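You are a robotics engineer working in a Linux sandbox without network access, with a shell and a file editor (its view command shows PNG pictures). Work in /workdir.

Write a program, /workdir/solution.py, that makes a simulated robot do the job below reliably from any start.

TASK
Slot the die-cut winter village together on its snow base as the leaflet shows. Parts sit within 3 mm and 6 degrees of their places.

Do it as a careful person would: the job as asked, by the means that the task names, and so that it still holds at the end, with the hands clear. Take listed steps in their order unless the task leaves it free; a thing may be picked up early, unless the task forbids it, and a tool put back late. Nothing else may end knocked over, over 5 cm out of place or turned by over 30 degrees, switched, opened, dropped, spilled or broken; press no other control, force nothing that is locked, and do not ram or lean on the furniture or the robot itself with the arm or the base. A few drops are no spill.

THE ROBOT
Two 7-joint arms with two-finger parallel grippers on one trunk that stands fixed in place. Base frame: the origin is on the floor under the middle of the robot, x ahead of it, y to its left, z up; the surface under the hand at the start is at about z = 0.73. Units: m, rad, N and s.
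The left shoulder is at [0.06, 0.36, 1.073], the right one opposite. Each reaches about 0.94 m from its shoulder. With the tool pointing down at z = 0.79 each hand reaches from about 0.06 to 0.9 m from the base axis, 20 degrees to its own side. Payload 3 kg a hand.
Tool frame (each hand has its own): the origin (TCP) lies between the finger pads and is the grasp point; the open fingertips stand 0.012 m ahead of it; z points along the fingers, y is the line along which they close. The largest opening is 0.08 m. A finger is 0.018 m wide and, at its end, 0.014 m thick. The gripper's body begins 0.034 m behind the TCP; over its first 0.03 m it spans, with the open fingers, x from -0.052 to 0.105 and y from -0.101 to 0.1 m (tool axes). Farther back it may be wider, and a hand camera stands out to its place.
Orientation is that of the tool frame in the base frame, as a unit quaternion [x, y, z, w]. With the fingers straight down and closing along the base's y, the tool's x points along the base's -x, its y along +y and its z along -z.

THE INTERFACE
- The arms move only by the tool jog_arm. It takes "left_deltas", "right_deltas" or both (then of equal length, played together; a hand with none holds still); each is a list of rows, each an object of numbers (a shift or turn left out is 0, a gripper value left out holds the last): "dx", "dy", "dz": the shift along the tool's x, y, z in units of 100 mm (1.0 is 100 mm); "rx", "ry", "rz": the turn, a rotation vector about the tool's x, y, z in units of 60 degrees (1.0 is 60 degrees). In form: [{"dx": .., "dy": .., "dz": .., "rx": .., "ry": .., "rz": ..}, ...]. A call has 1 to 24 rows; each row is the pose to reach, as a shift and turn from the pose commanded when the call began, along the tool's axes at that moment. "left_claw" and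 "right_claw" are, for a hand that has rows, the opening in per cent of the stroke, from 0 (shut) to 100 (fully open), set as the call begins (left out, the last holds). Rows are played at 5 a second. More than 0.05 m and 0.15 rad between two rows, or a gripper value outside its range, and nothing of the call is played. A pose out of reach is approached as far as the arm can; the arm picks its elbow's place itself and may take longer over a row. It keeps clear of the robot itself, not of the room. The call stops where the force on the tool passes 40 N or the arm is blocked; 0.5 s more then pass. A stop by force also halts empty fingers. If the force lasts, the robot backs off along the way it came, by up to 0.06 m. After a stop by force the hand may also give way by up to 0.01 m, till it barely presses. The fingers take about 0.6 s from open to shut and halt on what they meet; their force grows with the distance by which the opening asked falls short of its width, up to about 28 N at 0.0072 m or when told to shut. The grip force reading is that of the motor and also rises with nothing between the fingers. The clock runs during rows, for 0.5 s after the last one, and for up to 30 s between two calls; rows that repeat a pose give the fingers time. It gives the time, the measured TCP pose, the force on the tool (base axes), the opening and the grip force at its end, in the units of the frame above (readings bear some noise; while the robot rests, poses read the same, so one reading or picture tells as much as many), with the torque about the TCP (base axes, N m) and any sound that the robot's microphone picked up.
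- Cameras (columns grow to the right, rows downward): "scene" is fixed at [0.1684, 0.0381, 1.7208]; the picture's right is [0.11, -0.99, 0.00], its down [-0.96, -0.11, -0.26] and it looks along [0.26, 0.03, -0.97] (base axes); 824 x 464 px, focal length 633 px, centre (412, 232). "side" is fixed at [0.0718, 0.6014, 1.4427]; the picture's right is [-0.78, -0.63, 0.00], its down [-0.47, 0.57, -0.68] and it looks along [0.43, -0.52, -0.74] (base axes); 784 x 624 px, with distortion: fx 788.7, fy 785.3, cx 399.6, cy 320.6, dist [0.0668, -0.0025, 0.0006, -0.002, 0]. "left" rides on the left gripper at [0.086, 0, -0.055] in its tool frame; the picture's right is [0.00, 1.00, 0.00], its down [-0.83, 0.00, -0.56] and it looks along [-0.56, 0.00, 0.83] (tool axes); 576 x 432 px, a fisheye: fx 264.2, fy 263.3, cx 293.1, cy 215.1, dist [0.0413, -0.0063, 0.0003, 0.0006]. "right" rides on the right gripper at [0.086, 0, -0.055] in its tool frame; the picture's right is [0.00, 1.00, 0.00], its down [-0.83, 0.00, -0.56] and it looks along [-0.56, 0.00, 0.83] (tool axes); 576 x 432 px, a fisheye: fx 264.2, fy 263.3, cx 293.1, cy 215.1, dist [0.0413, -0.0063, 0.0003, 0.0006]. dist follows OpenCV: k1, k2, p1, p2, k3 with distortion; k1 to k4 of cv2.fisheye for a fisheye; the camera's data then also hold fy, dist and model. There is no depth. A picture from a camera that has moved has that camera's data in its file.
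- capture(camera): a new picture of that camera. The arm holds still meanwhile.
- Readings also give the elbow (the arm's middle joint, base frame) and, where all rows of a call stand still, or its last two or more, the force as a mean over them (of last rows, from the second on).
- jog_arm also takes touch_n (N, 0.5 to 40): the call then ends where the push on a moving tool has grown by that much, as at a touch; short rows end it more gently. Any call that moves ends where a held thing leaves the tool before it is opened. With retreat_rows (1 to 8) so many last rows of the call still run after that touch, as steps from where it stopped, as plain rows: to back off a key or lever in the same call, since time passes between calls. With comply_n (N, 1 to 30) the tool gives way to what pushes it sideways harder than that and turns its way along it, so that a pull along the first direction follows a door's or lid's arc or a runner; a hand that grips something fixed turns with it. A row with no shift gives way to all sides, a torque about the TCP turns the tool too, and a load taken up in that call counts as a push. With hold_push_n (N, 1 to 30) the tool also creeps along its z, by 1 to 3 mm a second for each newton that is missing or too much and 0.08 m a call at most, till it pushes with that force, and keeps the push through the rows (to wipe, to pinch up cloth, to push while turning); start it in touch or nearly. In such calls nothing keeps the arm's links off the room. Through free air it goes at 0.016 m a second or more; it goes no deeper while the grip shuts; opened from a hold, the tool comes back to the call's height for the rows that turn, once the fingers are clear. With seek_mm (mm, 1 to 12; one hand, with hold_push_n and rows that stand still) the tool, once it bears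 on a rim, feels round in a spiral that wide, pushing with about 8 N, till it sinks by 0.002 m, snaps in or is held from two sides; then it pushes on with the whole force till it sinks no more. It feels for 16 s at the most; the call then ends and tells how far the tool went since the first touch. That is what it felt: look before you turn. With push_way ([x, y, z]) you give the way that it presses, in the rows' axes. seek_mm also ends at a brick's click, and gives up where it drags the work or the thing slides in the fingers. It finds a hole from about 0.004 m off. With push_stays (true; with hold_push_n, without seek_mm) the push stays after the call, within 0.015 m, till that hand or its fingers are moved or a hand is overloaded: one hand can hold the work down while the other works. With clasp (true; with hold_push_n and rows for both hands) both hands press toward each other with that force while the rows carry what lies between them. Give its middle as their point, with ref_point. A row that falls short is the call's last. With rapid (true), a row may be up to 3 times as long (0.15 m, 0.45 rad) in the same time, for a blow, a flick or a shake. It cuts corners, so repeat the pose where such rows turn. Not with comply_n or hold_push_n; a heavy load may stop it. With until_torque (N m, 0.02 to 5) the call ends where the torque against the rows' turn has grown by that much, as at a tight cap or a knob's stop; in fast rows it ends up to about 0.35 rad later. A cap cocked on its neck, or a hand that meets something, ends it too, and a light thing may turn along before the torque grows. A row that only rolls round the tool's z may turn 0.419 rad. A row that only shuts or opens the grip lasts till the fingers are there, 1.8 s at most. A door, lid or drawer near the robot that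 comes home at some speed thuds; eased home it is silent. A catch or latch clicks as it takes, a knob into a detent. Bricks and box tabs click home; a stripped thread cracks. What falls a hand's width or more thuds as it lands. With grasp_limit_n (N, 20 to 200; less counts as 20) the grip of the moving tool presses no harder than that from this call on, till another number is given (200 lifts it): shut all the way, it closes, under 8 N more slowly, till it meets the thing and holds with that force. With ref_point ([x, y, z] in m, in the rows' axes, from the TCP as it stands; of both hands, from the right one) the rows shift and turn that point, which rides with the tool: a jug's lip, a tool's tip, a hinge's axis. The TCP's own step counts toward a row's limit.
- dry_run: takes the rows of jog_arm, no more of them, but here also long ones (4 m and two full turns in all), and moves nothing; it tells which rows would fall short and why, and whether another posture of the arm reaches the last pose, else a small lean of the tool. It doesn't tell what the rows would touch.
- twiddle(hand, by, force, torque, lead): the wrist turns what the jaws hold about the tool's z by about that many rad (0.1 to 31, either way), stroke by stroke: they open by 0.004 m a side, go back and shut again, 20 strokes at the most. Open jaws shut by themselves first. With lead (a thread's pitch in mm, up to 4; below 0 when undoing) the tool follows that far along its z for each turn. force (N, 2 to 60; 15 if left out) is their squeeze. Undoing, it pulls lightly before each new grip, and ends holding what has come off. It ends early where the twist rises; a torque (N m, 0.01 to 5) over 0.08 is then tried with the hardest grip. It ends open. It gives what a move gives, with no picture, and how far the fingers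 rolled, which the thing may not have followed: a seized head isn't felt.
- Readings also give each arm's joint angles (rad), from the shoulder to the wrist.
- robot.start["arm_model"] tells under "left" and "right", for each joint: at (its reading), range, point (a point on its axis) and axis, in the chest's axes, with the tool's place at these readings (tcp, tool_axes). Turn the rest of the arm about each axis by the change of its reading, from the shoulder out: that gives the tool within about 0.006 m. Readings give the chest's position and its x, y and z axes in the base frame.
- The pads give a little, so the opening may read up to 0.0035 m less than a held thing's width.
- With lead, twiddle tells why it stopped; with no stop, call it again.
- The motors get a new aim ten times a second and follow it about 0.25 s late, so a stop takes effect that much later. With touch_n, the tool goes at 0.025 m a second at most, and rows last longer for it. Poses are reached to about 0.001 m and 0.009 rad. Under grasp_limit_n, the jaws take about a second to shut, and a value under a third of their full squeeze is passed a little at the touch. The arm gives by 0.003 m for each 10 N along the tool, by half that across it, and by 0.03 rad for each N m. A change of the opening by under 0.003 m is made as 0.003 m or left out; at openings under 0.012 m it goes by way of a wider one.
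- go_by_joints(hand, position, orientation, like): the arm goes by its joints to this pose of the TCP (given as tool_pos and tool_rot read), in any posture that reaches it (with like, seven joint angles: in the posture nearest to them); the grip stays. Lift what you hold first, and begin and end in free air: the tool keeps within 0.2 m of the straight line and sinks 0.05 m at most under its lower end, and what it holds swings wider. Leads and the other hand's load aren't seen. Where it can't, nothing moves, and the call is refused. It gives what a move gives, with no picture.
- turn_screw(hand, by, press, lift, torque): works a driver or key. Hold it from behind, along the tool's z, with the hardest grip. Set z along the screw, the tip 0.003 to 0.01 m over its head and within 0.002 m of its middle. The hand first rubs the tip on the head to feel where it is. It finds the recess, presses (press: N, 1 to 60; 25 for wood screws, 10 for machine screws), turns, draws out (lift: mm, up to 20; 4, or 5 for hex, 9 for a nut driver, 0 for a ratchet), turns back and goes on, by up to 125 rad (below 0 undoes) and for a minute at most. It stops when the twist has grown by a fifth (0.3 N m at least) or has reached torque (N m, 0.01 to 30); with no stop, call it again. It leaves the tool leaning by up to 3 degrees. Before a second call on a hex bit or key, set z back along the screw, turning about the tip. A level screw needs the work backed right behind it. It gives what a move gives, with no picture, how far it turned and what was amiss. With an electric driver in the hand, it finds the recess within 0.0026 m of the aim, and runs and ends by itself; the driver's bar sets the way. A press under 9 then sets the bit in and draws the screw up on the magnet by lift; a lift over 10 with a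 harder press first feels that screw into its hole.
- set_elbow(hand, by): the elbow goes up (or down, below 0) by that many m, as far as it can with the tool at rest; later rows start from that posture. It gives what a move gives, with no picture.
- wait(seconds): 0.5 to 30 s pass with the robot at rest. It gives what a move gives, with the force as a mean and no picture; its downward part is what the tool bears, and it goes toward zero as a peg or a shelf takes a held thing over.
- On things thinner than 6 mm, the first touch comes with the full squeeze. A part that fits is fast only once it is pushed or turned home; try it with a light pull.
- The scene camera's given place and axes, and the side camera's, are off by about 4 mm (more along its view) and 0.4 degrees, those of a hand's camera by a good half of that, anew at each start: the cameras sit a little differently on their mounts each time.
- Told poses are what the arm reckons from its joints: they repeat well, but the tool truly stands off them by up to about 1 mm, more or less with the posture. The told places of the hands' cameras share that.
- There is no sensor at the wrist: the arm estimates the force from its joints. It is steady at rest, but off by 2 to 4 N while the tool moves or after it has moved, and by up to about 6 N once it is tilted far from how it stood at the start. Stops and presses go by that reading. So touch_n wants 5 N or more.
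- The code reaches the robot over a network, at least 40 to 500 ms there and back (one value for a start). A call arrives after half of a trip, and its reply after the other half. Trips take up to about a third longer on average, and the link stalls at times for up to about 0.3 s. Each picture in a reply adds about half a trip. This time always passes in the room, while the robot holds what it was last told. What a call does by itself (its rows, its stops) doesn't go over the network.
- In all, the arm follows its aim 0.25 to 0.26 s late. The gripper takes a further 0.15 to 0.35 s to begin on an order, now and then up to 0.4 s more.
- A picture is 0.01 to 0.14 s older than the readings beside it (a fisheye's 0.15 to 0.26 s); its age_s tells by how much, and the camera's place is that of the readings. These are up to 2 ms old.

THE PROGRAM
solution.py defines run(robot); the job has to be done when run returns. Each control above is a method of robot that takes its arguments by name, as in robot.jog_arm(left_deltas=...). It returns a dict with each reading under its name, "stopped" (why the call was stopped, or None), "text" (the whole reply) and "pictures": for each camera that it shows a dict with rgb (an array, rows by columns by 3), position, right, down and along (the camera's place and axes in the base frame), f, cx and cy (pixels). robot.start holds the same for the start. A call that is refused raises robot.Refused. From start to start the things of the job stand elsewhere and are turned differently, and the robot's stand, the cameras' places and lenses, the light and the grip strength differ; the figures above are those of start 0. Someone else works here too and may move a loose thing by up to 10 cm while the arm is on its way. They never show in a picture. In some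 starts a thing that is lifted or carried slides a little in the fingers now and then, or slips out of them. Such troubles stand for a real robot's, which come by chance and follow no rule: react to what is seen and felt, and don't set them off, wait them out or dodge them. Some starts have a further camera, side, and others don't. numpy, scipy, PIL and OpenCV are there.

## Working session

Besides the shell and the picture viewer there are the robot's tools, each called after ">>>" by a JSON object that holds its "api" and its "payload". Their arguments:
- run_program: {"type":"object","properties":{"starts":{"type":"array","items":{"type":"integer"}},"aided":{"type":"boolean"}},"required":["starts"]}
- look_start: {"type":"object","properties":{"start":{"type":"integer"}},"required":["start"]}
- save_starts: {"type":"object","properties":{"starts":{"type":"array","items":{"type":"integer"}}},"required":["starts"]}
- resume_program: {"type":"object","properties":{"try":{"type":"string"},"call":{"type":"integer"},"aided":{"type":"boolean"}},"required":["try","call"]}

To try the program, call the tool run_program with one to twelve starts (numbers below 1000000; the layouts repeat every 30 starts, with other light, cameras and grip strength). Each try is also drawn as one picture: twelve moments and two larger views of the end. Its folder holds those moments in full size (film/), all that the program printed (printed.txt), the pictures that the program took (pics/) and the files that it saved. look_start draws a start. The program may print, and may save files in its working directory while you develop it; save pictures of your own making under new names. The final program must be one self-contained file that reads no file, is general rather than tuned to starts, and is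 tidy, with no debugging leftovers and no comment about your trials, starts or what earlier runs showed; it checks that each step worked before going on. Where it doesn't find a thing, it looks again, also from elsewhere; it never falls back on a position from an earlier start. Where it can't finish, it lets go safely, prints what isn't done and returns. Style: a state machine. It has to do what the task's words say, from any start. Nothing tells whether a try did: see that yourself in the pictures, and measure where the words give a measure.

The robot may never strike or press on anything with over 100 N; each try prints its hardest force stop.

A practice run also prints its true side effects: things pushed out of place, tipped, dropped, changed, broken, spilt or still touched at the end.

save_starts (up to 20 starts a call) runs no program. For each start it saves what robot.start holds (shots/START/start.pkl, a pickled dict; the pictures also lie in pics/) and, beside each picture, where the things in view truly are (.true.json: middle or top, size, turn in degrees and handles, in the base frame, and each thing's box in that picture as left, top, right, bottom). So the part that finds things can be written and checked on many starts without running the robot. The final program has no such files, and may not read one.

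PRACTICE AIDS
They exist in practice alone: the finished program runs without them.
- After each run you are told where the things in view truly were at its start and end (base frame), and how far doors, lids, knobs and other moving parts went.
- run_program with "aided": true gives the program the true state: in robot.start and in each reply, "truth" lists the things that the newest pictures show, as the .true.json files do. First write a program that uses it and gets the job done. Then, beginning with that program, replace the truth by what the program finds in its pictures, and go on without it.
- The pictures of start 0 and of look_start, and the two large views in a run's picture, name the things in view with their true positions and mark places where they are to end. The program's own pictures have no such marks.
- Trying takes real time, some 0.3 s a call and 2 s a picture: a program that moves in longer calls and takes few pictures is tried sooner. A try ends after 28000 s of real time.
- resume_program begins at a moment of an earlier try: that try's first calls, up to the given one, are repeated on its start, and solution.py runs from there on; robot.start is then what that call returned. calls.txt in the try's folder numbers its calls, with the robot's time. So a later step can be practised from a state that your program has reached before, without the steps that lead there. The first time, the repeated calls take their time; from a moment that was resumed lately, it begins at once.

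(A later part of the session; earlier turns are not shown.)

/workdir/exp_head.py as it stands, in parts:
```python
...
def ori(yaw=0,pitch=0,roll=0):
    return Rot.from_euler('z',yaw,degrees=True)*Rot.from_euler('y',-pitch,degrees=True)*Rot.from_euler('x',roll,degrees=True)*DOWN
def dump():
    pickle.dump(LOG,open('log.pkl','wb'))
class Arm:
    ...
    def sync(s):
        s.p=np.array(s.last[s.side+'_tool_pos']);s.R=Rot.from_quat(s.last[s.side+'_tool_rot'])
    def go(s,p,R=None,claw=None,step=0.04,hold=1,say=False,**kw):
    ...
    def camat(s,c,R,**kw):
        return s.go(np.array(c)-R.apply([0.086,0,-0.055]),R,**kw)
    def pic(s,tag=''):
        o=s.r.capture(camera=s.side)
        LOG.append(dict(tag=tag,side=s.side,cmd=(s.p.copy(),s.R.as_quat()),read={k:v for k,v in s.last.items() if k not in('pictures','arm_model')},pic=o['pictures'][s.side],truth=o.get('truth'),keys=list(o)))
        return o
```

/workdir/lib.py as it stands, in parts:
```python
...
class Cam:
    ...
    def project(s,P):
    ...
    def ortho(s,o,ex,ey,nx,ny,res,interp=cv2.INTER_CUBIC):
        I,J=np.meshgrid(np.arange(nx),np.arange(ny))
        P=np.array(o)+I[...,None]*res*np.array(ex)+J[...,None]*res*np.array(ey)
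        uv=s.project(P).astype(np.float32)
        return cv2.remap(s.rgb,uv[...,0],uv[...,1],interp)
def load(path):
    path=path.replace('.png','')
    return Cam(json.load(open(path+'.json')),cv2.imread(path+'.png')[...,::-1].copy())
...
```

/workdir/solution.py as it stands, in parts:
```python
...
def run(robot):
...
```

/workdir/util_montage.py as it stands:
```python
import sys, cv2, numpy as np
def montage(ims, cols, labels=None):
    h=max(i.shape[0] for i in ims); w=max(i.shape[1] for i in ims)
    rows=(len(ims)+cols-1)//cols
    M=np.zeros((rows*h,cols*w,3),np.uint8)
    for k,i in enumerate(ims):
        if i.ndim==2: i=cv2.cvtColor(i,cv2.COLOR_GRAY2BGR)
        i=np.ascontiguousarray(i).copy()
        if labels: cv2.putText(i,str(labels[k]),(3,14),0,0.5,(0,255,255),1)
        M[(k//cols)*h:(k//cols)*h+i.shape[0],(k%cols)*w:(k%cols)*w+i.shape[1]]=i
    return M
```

```bash
cd /workdir
cat > calfit.py <<'E'
from lib import *
from scipy.ndimage import map_coordinates, gaussian_filter1d
from scipy.optimize import least_squares
# base frame: X = depth (v), Y = left (-u)
W=3.2
RECT=[(53,45,W,20.6),(53,-45,W,20.6),(26,112,W,18.6),(-34,108,W,18.6),(26,-112,W,18.6),(-38,-106,W,12.6)]
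for y in(48,-48): RECT+=[(26.5,y,W,24.6),(-18.5,y,W,24.6),(4,y+22.5,24.6,W),(4,y-22.5,24.6,W)]
RECT+=[(4,48,36,36),(4,-48,36,36),(0,0,130,280)]
def samples():
    P=[];N=[];I=[]
    for i,(x,y,a,b) in enumerate(RECT):
        for e,(n,h,l) in enumerate([((1,0),a,b),((-1,0),a,b),((0,1),b,a),((0,-1),b,a)]):
            n=np.array(n,float);t=np.array([-n[1],n[0]])
            m=30 if i==16 else 2
            ss=[0] if l<5 else np.linspace(-l/2+m,l/2-m,int((l-2*m)/(6 if i==16 else 2))+1)
            for s in ss: P.append([*(np.array([x,y])+n*h/2+t*s),0]);N.append([*(n*(-1 if i==16 else 1)),0]);I.append((i,e))
    return np.array(P)*1e-3,np.array(N),np.array(I)
P,N,I=samples()
def measure(c,R,t,reach=2.5):
    g=c.rgb.astype(np.float32).min(2)
    X=P@R.T+t;uv=c.project(X);nn=N@R.T;tt=np.cross([0,0,1],N)@R.T
    d=c.project(X+tt*1e-4)-uv;d/=np.linalg.norm(d,axis=1,keepdims=True);n=np.stack([d[:,1],-d[:,0]],1)
    dn=((c.project(X+nn*1e-4)-uv)*n).sum(1);n*=np.sign(dn)[:,None];sc=np.abs(dn)*10
    s=np.arange(-reach-2,reach+2.01,.25)
    Q=uv[:,None]+n[:,None]*s[None,:,None]
    pr=map_coordinates(g,[Q[...,1],Q[...,0]],order=3,mode='nearest')
    gr=gaussian_filter1d(pr,2,axis=1,order=1)*4
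    k=gr[:,8:-8].argmax(1)+8;r=np.arange(len(k));a,b,cc=gr[r,k-1],gr[r,k],gr[r,k+1]
    off=s[k]+.25*.5*(a-cc)/np.minimum(a-2*b+cc,-1e-9)
    ok=(b>12)&(k>8)&(k<len(s)-9)&(uv[:,0]>8)&(uv[:,0]<568)&(uv[:,1]>8)&(uv[:,1]<262)&(np.hypot(uv[:,0]-c.cx,uv[:,1]-c.cy)<265)&(sc>1.0)
    return uv+n*off[:,None],n,ok,sc
def coarse(c,ctr):
    o=c.ortho(ctr+[-.1,-.18,0],[1,0,0],[0,1,0],200,360,.001,cv2.INTER_LINEAR).astype(np.float32).min(2)
    o=o-cv2.GaussianBlur(o,(0,0),6)
    best=(-1e9,)
    for a in np.radians(np.arange(-8,8.1,1)):
        T=np.zeros((140*4,290*4),np.float32).T.copy()
        Rz=np.array([[np.cos(a),-np.sin(a)],[np.sin(a),np.cos(a)]])
        for x,y,w,h in RECT[:16]:
            q=(np.array([[x-w/2,y-h/2],[x+w/2,y-h/2],[x+w/2,y+h/2],[x-w/2,y+h/2]])@Rz.T+[70,145])*4
            cv2.fillPoly(T,[q.round().astype(np.int32)],-1)
        T=cv2.resize(T,None,fx=.25,fy=.25,interpolation=cv2.INTER_AREA);T-=cv2.GaussianBlur(T,(0,0),6)
        m=cv2.matchTemplate(o,T,cv2.TM_CCORR);_,v,_,l=cv2.minMaxLoc(m)
        if v>best[0]:best=(v,a,l)
    return Rot.from_euler('z',best[1]).as_matrix(),ctr+[-.1+(best[2][0]+69.5)*1e-3,-.18+(best[2][1]+144.5)*1e-3,0]
def fit(c,R,t):
    for reach in(5,3,2,1.5):
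        q,n,ok,sc=measure(c,R,t,reach)
        def f(x):
            X=P[ok]@(Rot.from_rotvec(x[:3]).as_matrix()@R).T+t+x[3:6]
            return ((c.project(X)-q[ok])*n[ok]).sum(1)+x[6]
        r=least_squares(f,np.zeros(7),loss='cauchy',f_scale=reach/6,x_scale=[.01]*3+[.001]*3+[1])
        R=Rot.from_rotvec(r.x[:3]).as_matrix()@R;t=t+r.x[3:6]
    return R,t,r.x[6],r.fun,ok,q,n,sc
if __name__=='__main__':
    import sys
    for run,ctr in(('004_start0',[.49,.05,.756]),('004_start3',[.54,0,.756])):
        LOG=pickle.load(open(f'runs/{run}/log.pkl','rb'));out=[]
        R0,t0=coarse(Cam(LOG[0]['pic']),np.array(ctr))
        R0,t0,*_=fit(Cam(LOG[0]['pic']),R0,t0)
        for l in LOG:
            c=Cam(l['pic']);R,t=coarse(c,np.array(ctr))
            if np.linalg.norm(t-t0)>.012:R,t=R0,t0
            R,t,b,res,ok,q,n,sc=fit(c,R,t)
            out.append(dict(l=l,R=R,t=t,b=b,res=res,ok=ok,q=q,n=n,sc=sc))
            if l['side']=='left' and run[-1]=='0' or len(out)%6==0:print(l['side'],l['tag'],(t*1000).round(2),np.degrees(Rot.from_matrix(R).as_rotvec()).round(2),round(b,2),ok.sum(),np.median(np.abs(res)).round(3))
        pickle.dump(out,open(f'fit_{run}.pkl','wb'))
E
python3 calfit.py
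```

```text
left cal [485.68  53.15 756.66] [ 0.04 -0.28  0.02] -0.17 469 0.14
left cal [485.59  53.14 756.57] [ 0.23 -0.03  0.04] -0.14 474 0.137
left cal [485.61  52.86 756.78] [ 0.12 -0.37  0.02] -0.2 469 0.133
left cal [485.7   53.34 756.94] [ 0.13 -0.11  0.02] -0.1 435 0.137
left cal [485.46  52.69 756.6 ] [0.42 0.26 0.03] -0.11 302 0.106
left cal [483.71  52.58 756.45] [ 0.07 -0.18 -0.03] -0.2 416 0.105
left cal [482.25  53.59 756.65] [-0.06 -0.2  -0.07] -0.18 394 0.149
left cal [482.48  53.68 756.52] [-0.25 -0.23 -0.04] -0.2 287 0.14
left cal [482.26  53.6  756.65] [-0.01 -0.17 -0.11] -0.16 401 0.142
left cal [482.55  53.49 757.14] [ 0.04 -0.18 -0.02] -0.2 401 0.115
left cal [482.07  53.44 756.62] [-0.03  0.07 -0.05] -0.25 226 0.158
left cal [481.63  55.03 756.79] [-0.2   0.33  0.02] -0.26 432 0.115
left cal [482.75  56.89 756.4 ] [-0.02  0.4   0.03] -0.24 446 0.114
left cal [482.58  57.08 756.49] [-0.1   0.1   0.02] -0.18 480 0.126
left cal [481.5  52.5 756. ] [0. 0. 0.] 0.0 0 nan
left cal [482.5  52.5 756. ] [0. 0. 0.] 0.0 0 nan
left cal [485.5  52.5 756. ] [0. 0. 0.] 0.0 0 nan
left cal [486.55  54.26 756.42] [ 0.19 -0.46  0.01] -0.22 356 0.124
left cal [485.09  53.14 756.02] [ 0.15  0.03 -0.02] -0.22 505 0.136
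left cal [485.78  53.75 755.87] [-0.02 -0.14 -0.08] -0.19 342 0.16
left cal [485.7   52.68 757.2 ] [0.35 0.06 0.06] -0.18 343 0.131
left cal [482.57  54.18 756.19] [-0.25 -0.04 -0.1 ] -0.19 466 0.165
left cal [481.84  52.88 757.18] [-0.11 -0.11 -0.14] -0.19 364 0.109
left cal [482.75  53.46 755.45] [ 0.12 -0.23 -0.08] -0.28 354 0.116
left cal [481.99  53.25 757.29] [ 0.07 -0.1  -0.04] -0.27 348 0.141
left small [482.24  53.36 756.5 ] [ 0.07 -0.09 -0.08] -0.19 400 0.131
left small [482.23  53.35 756.46] [ 0.08 -0.12 -0.07] -0.2 400 0.134
left small [482.18  53.37 756.55] [ 0.04 -0.09 -0.08] -0.19 400 0.123
left small [482.1   53.44 756.49] [ 0.08 -0.16 -0.08] -0.19 400 0.133
left small [482.1   53.44 756.5 ] [ 0.11 -0.19 -0.09] -0.19 400 0.128
left small [482.11  53.42 756.48] [ 0.06 -0.13 -0.08] -0.19 400 0.129
left small [482.1   53.42 756.49] [ 0.07 -0.17 -0.08] -0.18 400 0.134
left small [482.1   53.43 756.5 ] [ 0.05 -0.13 -0.07] -0.19 400 0.132
left small [482.08  53.6  756.54] [ 0.07 -0.1  -0.09] -0.18 404 0.131
left small [482.13  53.39 756.62] [ 0.04 -0.12 -0.09] -0.19 400 0.12
left small [482.02  53.6  756.43] [ 0.09 -0.14 -0.08] -0.14 308 0.134
right cal [486.36  55.57 756.17] [-0.17 -0.48  0.08] -0.42 415 0.14
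right cal [483.96  57.68 756.55] [0.17 0.09 0.07] -0.36 425 0.121
right cal [484.98  53.92 757.29] [-0.08  0.2   0.04] -0.38 379 0.11
right cal [485.96  57.77 757.96] [-0.07 -0.45  0.11] -0.53 315 0.142
right small [485.53  57.59 757.73] [ 0.11 -0.31  0.03] -0.47 396 0.133
right small [485.59  57.6  757.86] [ 0.18 -0.21  0.05] -0.29 267 0.127
left cal [534.09   4.55 756.32] [ 0.25 -0.22 -0.22] -0.08 415 0.103
left cal [533.94   5.87 756.14] [-0.22  0.05 -0.08] -0.09 432 0.099
left cal [534.8    5.67 756.04] [ 0.27 -0.11 -0.02] -0.06 363 0.117
left cal [534.7    5.56 755.75] [ 0.25 -0.23 -0.16] -0.05 350 0.162
left small [533.95   5.21 756.13] [ 0.16 -0.3  -0.21] -0.05 401 0.126
left small [533.73   5.26 756.14] [ 0.19 -0.31 -0.26] 0.02 310 0.146
right cal [536.15   5.98 754.13] [-0.32  0.    0.15] -0.1 414 0.124
right cal [534.92   5.49 753.95] [-0.29 -0.37  0.08] -0.11 421 0.116
right cal [535.88   4.68 753.92] [0.2  0.28 0.16] -0.11 365 0.119
right cal [534.42   5.74 754.55] [-0.5  -0.7   0.21] -0.1 310 0.154
right small [535.16   6.61 754.38] [-0.42 -0.18  0.12] -0.06 406 0.143
right small [535.25   6.43 754.2 ] [-0.51 -0.27  0.09] -0.03 295 0.175
numpy/_core/fromnumeric.py:3860: RuntimeWarning: Mean of empty slice.
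  return _methods._mean(a, axis=axis, dtype=dtype,
numpy/_core/_methods.py:144: RuntimeWarning: invalid value encountered in scalar divide
  ret = ret.dtype.type(ret / rcount)
```

```bash
cd /workdir; cat > bundle.py <<'E'
from calfit import *
import copy
AM=pickle.load(open('shots/0/start.pkl','rb'))['arm_model']
def axes(side,q):
    m=AM[side];R=np.eye(3);t=np.zeros(3);out=[]
    for a,p,q0,qq in zip(m['axis'],m['point'],m['at'],q):
        a=np.array(a)/np.linalg.norm(a);p=np.array(p)
        out.append((R@a,R@p+t+[0,0,1.073]))
        r=Rot.from_rotvec(a*(qq-q0)).as_matrix();t=t+R@(p-r@p);R=R@r
    return out
for run in('004_start0','004_start3'):
  O=pickle.load(open(f'fit_{run}.pkl','rb'))
  for side in('left','right'):
    V=[o for o in O if o['l']['side']==side and o['ok'].sum()>200 and np.median(np.abs(o['res']))<.2]
    V=[o for o in V if o['l']['tag']=='cal']+[o for o in V if o['l']['tag']!='cal'][::3]
    cams=[Cam(o['l']['pic']) for o in V];AX=[axes(side,o['l']['read'][side+'_joint angles']) for o in V]
    R0,t0=V[0]['R'],V[0]['t']
    def cam(i,x,mode):
        c=copy.copy(cams[i])
        c.p=c.p+c.R@x[9:12]*1e-3;c.R=c.R@Rot.from_rotvec(x[6:9]*1e-3).as_matrix()
        if 'j' in mode:
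            w=sum(a*d*1e-3 for (a,p),d in zip(AX[i],x[13:20]));c.p=c.p+sum(np.cross(a,c.p-p)*d*1e-3 for (a,p),d in zip(AX[i],x[13:20]));c.R=Rot.from_rotvec(w).as_matrix()@c.R
        if 'k' in mode: c.cx+=x[20];c.cy+=x[21];c.fx*=1+x[22]*1e-3;c.fy*=1+x[22]*1e-3
        return c
    def f(x,mode):
        R=Rot.from_rotvec(x[:3]*1e-3).as_matrix()@R0;t=t0+x[3:6]*1e-3;X=P@R.T+t;r=[]
        for i,o in enumerate(V):
            ok=o['ok'];r.append(((cam(i,x,mode).project(X[ok])-o['q'][ok])*o['n'][ok]).sum(1)+o['b'])
        return np.concatenate(r+[x[13:]*.02])
    for mode in('','k','jk'):
        r=least_squares(f,np.zeros(23),args=(mode,),loss='cauchy',f_scale=.3,diff_step=None)
        x=r.x;R=Rot.from_rotvec(x[:3]*1e-3).as_matrix()@R0;t=t0+x[3:6]*1e-3
        # per-view residual shift at the base
        sh=[]
        for i,o in enumerate(V):
            c=cam(i,x,mode);ok=o['ok']
            g=lambda y:((c.project(P[ok]@(Rot.from_rotvec([0,0,y[3]*1e-3]).as_matrix()@R).T+t+y[:3]*1e-3)-o['q'][ok])*o['n'][ok]).sum(1)+o['b']
            sh.append(least_squares(g,np.zeros(4),loss='cauchy',f_scale=.3).x)
        print(run,side,mode,len(V),'med',np.median(np.abs(r.fun)).round(3),'base',(t*1e3).round(2),np.degrees(Rot.from_matrix(R).as_rotvec()).round(2),'eye',x[6:12].round(2),'J',x[13:20].round(1),'K',x[20:].round(2),'shift sd',np.std(sh,0).round(3))
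    if side=='left':
        k=0;acc={}
        for o in V:
            ok=o['ok'];rr=r.fun[k:k+ok.sum()];k+=ok.sum()
            for (i,e),v,s in zip(I[ok],rr,o['sc'][ok]):acc.setdefault((i,e),[]).append(-v/s)
        for i,q in enumerate(RECT):
            m=[np.median(acc.get((i,e),[np.nan]))*(-1 if i==16 else 1) for e in range(4)]
            if run[-1]=='3':print(i,np.round([q[0]+(m[0]-m[1])/2,q[1]+(m[2]-m[3])/2,q[2]+m[0]+m[1],q[3]+m[2]+m[3]],2))
E
python3 bundle.py
```

```text
004_start0 left  26 med 0.188 base [484.13  54.98 757.74] [ 0.06 -0.1   0.06] eye [ 0.07  0.42 -1.47  1.88 -0.62 -1.8 ] J [0. 0. 0. 0. 0. 0. 0.] K [0. 0. 0.] shift sd [0.145 0.159 0.188 0.763]
004_start0 left k 26 med 0.186 base [484.14  54.98 757.74] [ 0.06 -0.1   0.06] eye [ 1.11 -1.81 -1.61  1.83 -0.58 -2.05] J [-0.  0.  0.  0.  0. -0. -0.] K [-0.66 -0.22  1.43] shift sd [0.145 0.158 0.19  0.77 ]
004_start0 left jk 26 med 0.182 base [498.99  75.13 757.87] [ 0.03 -0.13  2.78] eye [  1.19   8.64 -18.81  -0.25  -0.47  -1.98] J [-48.1   0.5   0.2  -0.9   0.4   0.3 -21.8] K [-1.27 -0.12  1.06] shift sd [0.109 0.143 0.159 0.583]
004_start0 right  26 med 0.307 base [484.28  55.61 756.95] [-0.21  0.3  -0.06] eye [ 3.46  1.19  4.22  0.99 -0.56 -0.96] J [0. 0. 0. 0. 0. 0. 0.] K [0. 0. 0.] shift sd [0.192 0.361 0.68  1.076]
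004_start0 right k 26 med 0.308 base [484.28  55.6  756.95] [-0.21  0.3  -0.06] eye [ 5.44  0.81  4.11  0.99 -0.63 -0.98] J [-0.  0.  0. -0.  0. -0. -0.] K [-0.11 -0.58  0.24] shift sd [0.192 0.358 0.68  1.077]
004_start0 right jk 26 med 0.165 base [494.54  45.25 757.75] [-0.04  0.03 -1.42] eye [-0.06 -9.04 18.64  1.74 -0.78 -1.59] J [-22.6  -1.8  -1.3   0.4  -0.3  -0.1 -16.5] K [-0.98  0.29  1.03] shift sd [0.084 0.116 0.169 0.637]
004_start3 left  26 med 0.239 base [534.39   5.4  758.27] [-0.02 -0.15  0.19] eye [-1.25  2.22 -6.2   0.31  0.69 -1.88] J [0. 0. 0. 0. 0. 0. 0.] K [0. 0. 0.] shift sd [0.186 0.23  0.304 0.991]
004_start3 left k 26 med 0.234 base [534.4    5.39 758.28] [-0.01 -0.14  0.18] eye [ 1.28 -1.86 -6.48  0.22  0.4  -1.11] J [-0. -0.  0. -0.  0.  0.  0.] K [-1.2  -1.05 -3.96] shift sd [0.181 0.23  0.278 0.983]
004_start3 left jk 26 med 0.215 base [523.85  -9.46 757.81] [ 0.01 -0.05 -1.58] eye [  2.31 -25.18  24.46   3.68   0.57  -1.16] J [31.6  1.8 -0.9 -1.4 -0.7 -0.8 38.3] K [-1.49 -1.11 -3.79] shift sd [0.162 0.188 0.263 1.009]
0 [53.01 45.    3.16 20.42]
1 [ 53.03 -44.94   3.09  20.49]
2 [ 26.04 112.     3.19  18.71]
3 [-33.92 108.03   3.22  18.81]
4 [  26.09 -112.03    3.08   18.47]
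5 [ -37.91 -105.93    3.18   13.46]
6 [26.49 48.02  3.15 24.55]
7 [-18.49  48.01   3.14  24.42]
8 [ 4.06 70.49 24.4   3.15]
9 [ 3.98 25.55 24.38  3.1 ]
10 [ 26.51 -47.97   3.05  24.34]
11 [-18.51 -48.03   3.14  24.41]
12 [  3.99 -25.43  24.47   3.13]
13 [  3.93 -70.5   24.45   3.12]
14 [ 3.9  47.89 36.25 36.16]
15 [  3.92 -47.99  36.23  36.45]
16 [1.0000e-02 8.0000e-02 1.3009e+02 2.8005e+02]
004_start3 right  26 med 0.267 base [535.43   5.26 758.14] [-0.08  0.01 -0.19] eye [-9.1  -0.84  6.37 -0.26 -0.42 -4.14] J [0. 0. 0. 0. 0. 0. 0.] K [0. 0. 0.] shift sd [0.358 0.151 0.217 0.647]
004_start3 right k 26 med 0.262 base [535.42   5.23 758.07] [-0.13 -0.01 -0.19] eye [ 0.   -7.87  5.6  -0.38 -0.94 -3.55] J [-0.  0.  0.  0. -0.  0.  0.] K [-2.03 -2.95 -2.16] shift sd [0.343 0.136 0.211 0.639]
004_start3 right jk 26 med 0.262 base [534.19   6.65 758.02] [-0.07  0.07 -0.01] eye [ -0.5    5.67 -13.28  -2.6   -1.12  -3.44] J [ 3.3 -0.5 -0.3  0.4  1.  -0.2 22.6] K [-2.04 -3.05 -2.26] shift sd [0.322 0.115 0.223 0.702]
```

```bash
cd /workdir
cat exp_head.py > solution.py; cat >> solution.py <<'E'
def run(robot):
    L=Arm(robot,'left');R=Arm(robot,'right')
    # observer right: camera near the robot's side looking +x is awkward; look along +y instead
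    R.go([0.45,-0.2,1.0],ori(90,0))
    Q=ori(90,45)
    R.camat([0.40,-0.03,0.93],Q,say=True)
    for name,x,y,top in [('green',.42,.36,.812),('teal',.49,.274,.825),('side',.35,.274,.788),('gable',.42,.274,.812),('back',.56,.317,.848)]:
        L.go([x,y,0.95],ori(-90),claw=30)
        z=top-0.008
        L.go([x,y,z+0.03]);L.pic(name+' above')
        L.go([x,y,z],say=True);L.pic(name+' open')
        L.go([x,y,z],claw=0,hold=4,say=True);L.pic(name+' shut')
        for k in range(1,4):L.go([x,y,z+0.003*k],say=True)
        L.go([x,y,z+0.03],say=True);L.pic(name+' lifted')
        L.go([x,y,0.97])
        L.go([0.40,0.16,0.95],ori(0),say=True);L.pic(name+' show');R.pic(name+' face')
        if name=='green':
            L.go([0.40,0.2,0.95],ori(-90),say=True);R.pic(name+' edge')
            L.go([0.40,0.2,0.90],ori(0),say=True);R.pic(name+' low')
        L.go([x,y,0.97],ori(-90))
        L.go([x,y,z+0.03]);L.go([x,y,z+0.012],say=True);L.pic(name+' back')
        o=L.go([x,y,z-0.002],step=0.001,touch_n=10,say=True)
        L.sync()
        L.go(L.p,claw=30,hold=4,say=True);L.pic(name+' released')
        L.go([x,y,0.95])
    dump()
E
```

```text
(no output)
```

>>> {"api": "run_program", "payload": {"starts": [0], "aided": true}}

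```text
start 0: the program ran to its end; ended at 188 s after 126 calls; force stops 0; side effects: none; picture: runs/005_start0/film.png
truly, at the start (base frame, m): night sky backdrop middle [0.56, 0.317, 0.798], turned -90.0 degrees; red cottage side middle [0.35, 0.36, 0.768], turned -90.0 degrees; red cottage gable middle [0.42, 0.274, 0.78], turned -90.0 degrees; red cottage side middle [0.35, -0.272, 0.768], turned -90.0 degrees; red cottage gable middle [0.56, -0.25, 0.78], turned -90.0 degrees; blue cottage side middle [0.35, 0.274, 0.768], turned -90.0 degrees; blue cottage gable middle [0.49, 0.36, 0.78], turned -90.0 degrees; blue cottage side middle [0.35, -0.142, 0.768], turned -90.0 degrees; blue cottage gable middle [0.42, -0.164, 0.78], turned -90.0 degrees; green forked fir half middle [0.42, 0.36, 0.78], turned -90.0 degrees; teal starred fir half middle [0.49, 0.274, 0.786], turned -90.0 degrees; green forked fir half middle [0.49, -0.164, 0.78], turned -90.0 degrees; teal starred fir half middle [0.56, -0.164, 0.786], turned -90.0 degrees; green forked fir half middle [0.42, -0.25, 0.78], turned -90.0 degrees; teal starred fir half middle [0.49, -0.25, 0.786], turned -90.0 degrees; board snowman middle [0.35, -0.207, 0.776], turned -90.0 degrees
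truly, at the end (base frame, m): night sky backdrop middle [0.56, 0.317, 0.798], turned -90.0 degrees; red cottage side middle [0.35, 0.36, 0.768], turned -90.0 degrees; red cottage gable middle [0.42, 0.274, 0.78], turned -90.0 degrees; red cottage side middle [0.35, -0.272, 0.768], turned -90.0 degrees; red cottage gable middle [0.56, -0.25, 0.78], turned -90.0 degrees; blue cottage side middle [0.35, 0.274, 0.768], turned -90.0 degrees; blue cottage gable middle [0.49, 0.36, 0.78], turned -90.0 degrees; blue cottage side middle [0.35, -0.142, 0.768], turned -90.0 degrees; blue cottage gable middle [0.42, -0.164, 0.78], turned -90.0 degrees; green forked fir half middle [0.42, 0.361, 0.78], turned -90.0 degrees; teal starred fir half middle [0.49, 0.274, 0.786], turned -90.0 degrees; green forked fir half middle [0.49, -0.164, 0.78], turned -90.0 degrees; teal starred fir half middle [0.56, -0.164, 0.786], turned -90.0 degrees; green forked fir half middle [0.42, -0.25, 0.78], turned -90.0 degrees; teal starred fir half middle [0.49, -0.25, 0.786], turned -90.0 degrees; board snowman middle [0.35, -0.207, 0.776], turned -90.0 degrees
force on the tool changed by as much as was asked; the commanded pose now lies on the row's line, as far along as the tool got 114.2 ["stopped in row 16 (left hand): the force on the tool changed by as much as was asked; the commanded pose now lies on the row's line, as far along as the tool got"]
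l cmd [349.4 274.1 777.7] err [0. 0. 0.] [0. 0. 0.] F [-1.4, 0.0, 1.8] w 0.0239 0.1 None 116.5 []
l cmd [420. 274. 804.] err [-0.4  0.3 -1. ] [-1.  1.  0.] F [-0.5, 0.2, 1.8] w 0.0239 0.1 None 123.3 []
l cmd [420. 274. 804.] err [-0.3  0.3 -0.5] [-1.  1.  0.] F [-0.8, 0.5, 1.0] w 0.0031 28.0 None 125.9 []
l cmd [420. 274. 807.] err [-0.2  0.3 -0.5] [-1.  1.  0.] F [0.1, -0.1, -0.1] w 0.0031 27.9 None 127.4 []
l cmd [420. 274. 810.] err [-0.4  0.3 -0.3] [-1.  1.  0.] F [-0.4, 0.1, 0.1] w 0.0031 28.1 None 128.6 []
l cmd [420. 274. 813.] err [-0.1  0.4  0.2] [-1.  1.  0.] F [0.3, 0.2, 0.4] w 0.0031 27.9 None 129.7 []
l cmd [420. 274. 834.] err [-0.2  0.2 -0.6] [-1.  1.  0.] F [-1.1, -0.5, 0.9] w 0.0031 28.4 None 130.9 []
l cmd [400. 160. 950.] err [-1.1  4.3 -0.5] [ 40. -14.  24.] F [-9.2, 18.7, 2.2] w 0.0031 27.9 None 136.6 []
l cmd [420. 274. 816.] err [ 0.4  0.8 -0.3] [ 4. -1. -6.] F [-0.6, -0.6, 1.6] w 0.0031 28.5 None 144.1 []
l cmd [420. 274. 802.] err [0.1 0.5 1.5] [ 3.  0. -3.] F [-1.5, -1.1, 6.5] w 0.0031 28.1 None 148.5 []
l cmd [420.1 274.5 803.5] err [-0.1  0.1  0. ] [ 1. -1. -3.] F [-0.3, -1.1, 0.1] w 0.0239 0.1 None 150.9 []
l cmd [560. 317. 840.] err [-0.2 -0.7 -1.7] [-1. -1.  0.] F [1.0, -0.8, 1.6] w 0.0239 0.1 None 157.7 []
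l cmd [560. 317. 840.] err [-0.1 -0.8 -1.3] [-1. -4.  0.] F [0.7, -0.9, 1.6] w 0.0031 28.5 None 160.4 []
l cmd [560. 317. 843.] err [-0.3 -0.7 -1.1] [-1. -4. -1.] F [1.0, -0.7, 0.0] w 0.0031 28.0 None 162.0 []
l cmd [560. 317. 846.] err [-0.2 -0.7 -1.8] [-1. -4. -1.] F [0.7, -0.9, 0.0] w 0.0031 28.1 None 163.2 []
l cmd [560. 317. 849.] err [-0.3 -0.6 -1.2] [-1. -4.  0.] F [0.3, -0.3, -0.1] w 0.0031 28.0 None 164.3 []
l cmd [560. 317. 870.] err [ 0.1 -0.4 -1.8] [-1. -1.  0.] F [-0.1, 0.2, -1.0] w 0.0031 27.9 None 165.5 []
l cmd [400. 160. 950.] err [ 0.1  4.5 -2.8] [42.  4. -8.] F [1.6, 20.0, -0.3] w 0.0031 28.0 None 171.0 []
l cmd [560. 317. 852.] err [ 0.2 -0.5 -1.3] [-4.  4.  3.] F [-0.1, -0.1, 0.6] w 0.0031 27.9 None 178.1 []
l cmd [560. 317. 838.] err [ 0.  -0.2  0.9] [-4. -1.  1.] F [-0.8, 0.1, 5.9] w 0.0031 27.7 None 182.4 []
l cmd [560.  316.8 838.9] err [0. 0. 0.] [0. 0. 0.] F [-0.2, -1.0, 2.0] w 0.0239 0.0 None 185.4 []
```

```bash
cd /workdir; cat runs/005_start0/printed.txt | sed 's/  */ /g' | cut -c1-260 | head -30
```

```text
r cmd [400. 69.7 951.9] err [-0.1 -0.1 0.5] [ 1. -3. -1.] F [-2.0, -1.1, -0.2] w 0.0801 0.0 None 5.8 []
l cmd [420. 360. 804.] err [ 0. -0.1 0.1] [-4. -1. -6.] F [-1.2, -0.8, 2.5] w 0.0244 0.1 None 12.5 []
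l cmd [420. 360. 804.] err [-0.1 0. 0.2] [-4. -1. -6.] F [-1.3, -0.8, 2.6] w 0.0031 28.1 None 15.0 []
l cmd [420. 360. 807.] err [-0.2 -0.1 0.2] [-4. -1. -3.] F [-0.6, -0.7, 0.4] w 0.0031 27.9 None 16.6 []
l cmd [420. 360. 810.] err [-0.3 -0.2 -0.1] [-4. -1. -3.] F [-0.8, -0.9, -0.3] w 0.0031 28.0 None 17.7 []
l cmd [420. 360. 813.] err [-0.3 -0.1 -0.3] [-4. -1. -6.] F [0.0, -0.6, -0.8] w 0.0031 28.4 None 18.9 []
l cmd [420. 360. 834.] err [-0.3 0. -0.2] [-4. -1. -6.] F [0.3, -0.7, -0.4] w 0.0031 27.8 None 20.2 []
l cmd [400. 160. 950.] err [-1.5 4.2 -1.3] [ 36. -14. 18.] F [-8.1, 19.9, 1.9] w 0.0031 28.3 None 26.0 []
l cmd [400. 200. 950.] err [ 0.2 -0.4 0. ] [ 4. -1. -7.] F [0.0, -0.8, 1.1] w 0.0031 27.6 None 30.3 []
l cmd [400. 200. 900.] err [ 0.2 -0.1 0.1] [4. 4. 2.] F [-0.4, -0.8, 1.6] w 0.0031 28.0 None 34.3 []
l cmd [420. 360. 816.] err [-0.1 -0.1 -0. ] [-0. 3. -3.] F [-0.3, -0.2, 3.3] w 0.0031 27.9 None 41.1 []
l cmd [420. 360. 802.] err [-0.1 -0.2 2.4] [ 1. 1. -3.] F [-0.8, 0.2, 8.2] w 0.0031 28.1 None 45.5 []
l cmd [419.9 359.8 804.4] err [ 0.1 -0.2 0.3] [-1. 1. -0.] F [0.0, 0.6, 2.3] w 0.0239 0.0 None 48.1 []
l cmd [490. 274. 817.] err [-0.4 0. -2.3] [ 1. -4. 6.] F [-1.3, -0.7, 2.3] w 0.0239 0.1 None 55.1 []
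l cmd [490. 274. 817.] err [-0.3 0.1 -2.3] [ 1. -4. 3.] F [-1.2, -0.8, 2.3] w 0.0031 28.1 None 57.7 []
l cmd [490. 274. 820.] err [-0.3 0.1 -2.3] [ 1. -4. 3.] F [-1.2, -0.6, 0.2] w 0.0031 28.0 None 59.2 []
l cmd [490. 274. 823.] err [-0.4 -0.1 -2.3] [ 1. -4. 3.] F [-1.1, -0.5, -0.6] w 0.0031 27.7 None 60.4 []
l cmd [490. 274. 826.] err [-0.3 0.1 -2.1] [ 1. -4. 6.] F [-0.9, -0.6, -0.1] w 0.0031 28.3 None 61.5 []
l cmd [490. 274. 847.] err [-0.6 0.2 -2.1] [ 1. -4. 6.] F [0.0, 0.1, -0.4] w 0.0031 27.9 None 62.7 []
l cmd [400. 160. 950.] err [-1.2 4.7 -2.6] [ 40. -12. 22.] F [-5.1, 17.3, 2.8] w 0.0031 27.8 None 68.3 []
l cmd [490. 274. 829.] err [-0.3 0. -2.1] [ 0. -3. 6.] F [-0.3, -1.0, 1.9] w 0.0031 28.3 None 75.6 []
l cmd [490. 274. 815.] err [ 0.2 -0.2 -0.3] [ 1. -4. 3.] F [-1.7, -1.1, 7.9] w 0.0031 28.1 None 79.9 []
l cmd [490.2 273.8 814.7] err [-0.1 0. 0. ] [0. 0. 3.] F [-0.2, -1.4, 2.8] w 0.0239 0.1 None 82.3 []
l cmd [350. 274. 780.] err [-0.6 -0.2 -2.4] [-4. 7. -3.] F [-0.3, 0.0, 0.4] w 0.0239 0.0 None 89.6 []
l cmd [350. 274. 780.] err [-0.5 -0.1 -2.4] [-3. 6. -3.] F [0.2, 0.0, 0.6] w 0.0031 28.3 None 91.9 []
l cmd [350. 274. 783.] err [-0.4 -0.2 -2.1] [-3. 6. -3.] F [-0.8, -0.6, -1.0] w 0.0031 28.0 None 93.4 []
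l cmd [350. 274. 786.] err [-0.4 0. -2.4] [-3. 6. -3.] F [-0.6, -0.4, -1.5] w 0.0031 28.0 None 94.6 []
l cmd [350. 274. 789.] err [-0.4 -0.1 -2.6] [-3. 6. -3.] F [-0.2, -0.3, -2.0] w 0.0031 28.0 None 95.8 []
l cmd [350. 274. 810.] err [-0.3 0.2 -2.8] [-1. 7. -3.] F [-1.0, -0.1, -0.3] w 0.0031 27.2 None 96.9 []
l cmd [400. 160. 950.] err [-4.9 2.6 -3.5] [ 36. -40. 60.] F [-19.5, 16.9, 2.3] w 0.0031 28.2 None 102.6 []
```

```bash
cd /workdir
python3 -c "
from lib import *
from util_montage import *
L=pickle.load(open('runs/005_start0/log.pkl','rb'));D={l['tag']:l for l in L}
t=['green face','green edge','green low','teal face','side face','gable face','back face','green open','green lifted']
cv2.imwrite('v/a.png',montage([D[k]['pic']['rgb'][...,::-1] for k in t],3,t))
t=[n+' '+k for n in['green','teal','side','gable','back'] for k in['open','shut','lifted']]
cv2.imwrite('v/b.png',montage([cv2.resize(D[k]['pic']['rgb'][60:400,243:343,::-1],None,fx=2.2,fy=2.2,interpolation=cv2.INTER_CUBIC) for k in t],8,t))
"
```

```text
(no output)
```

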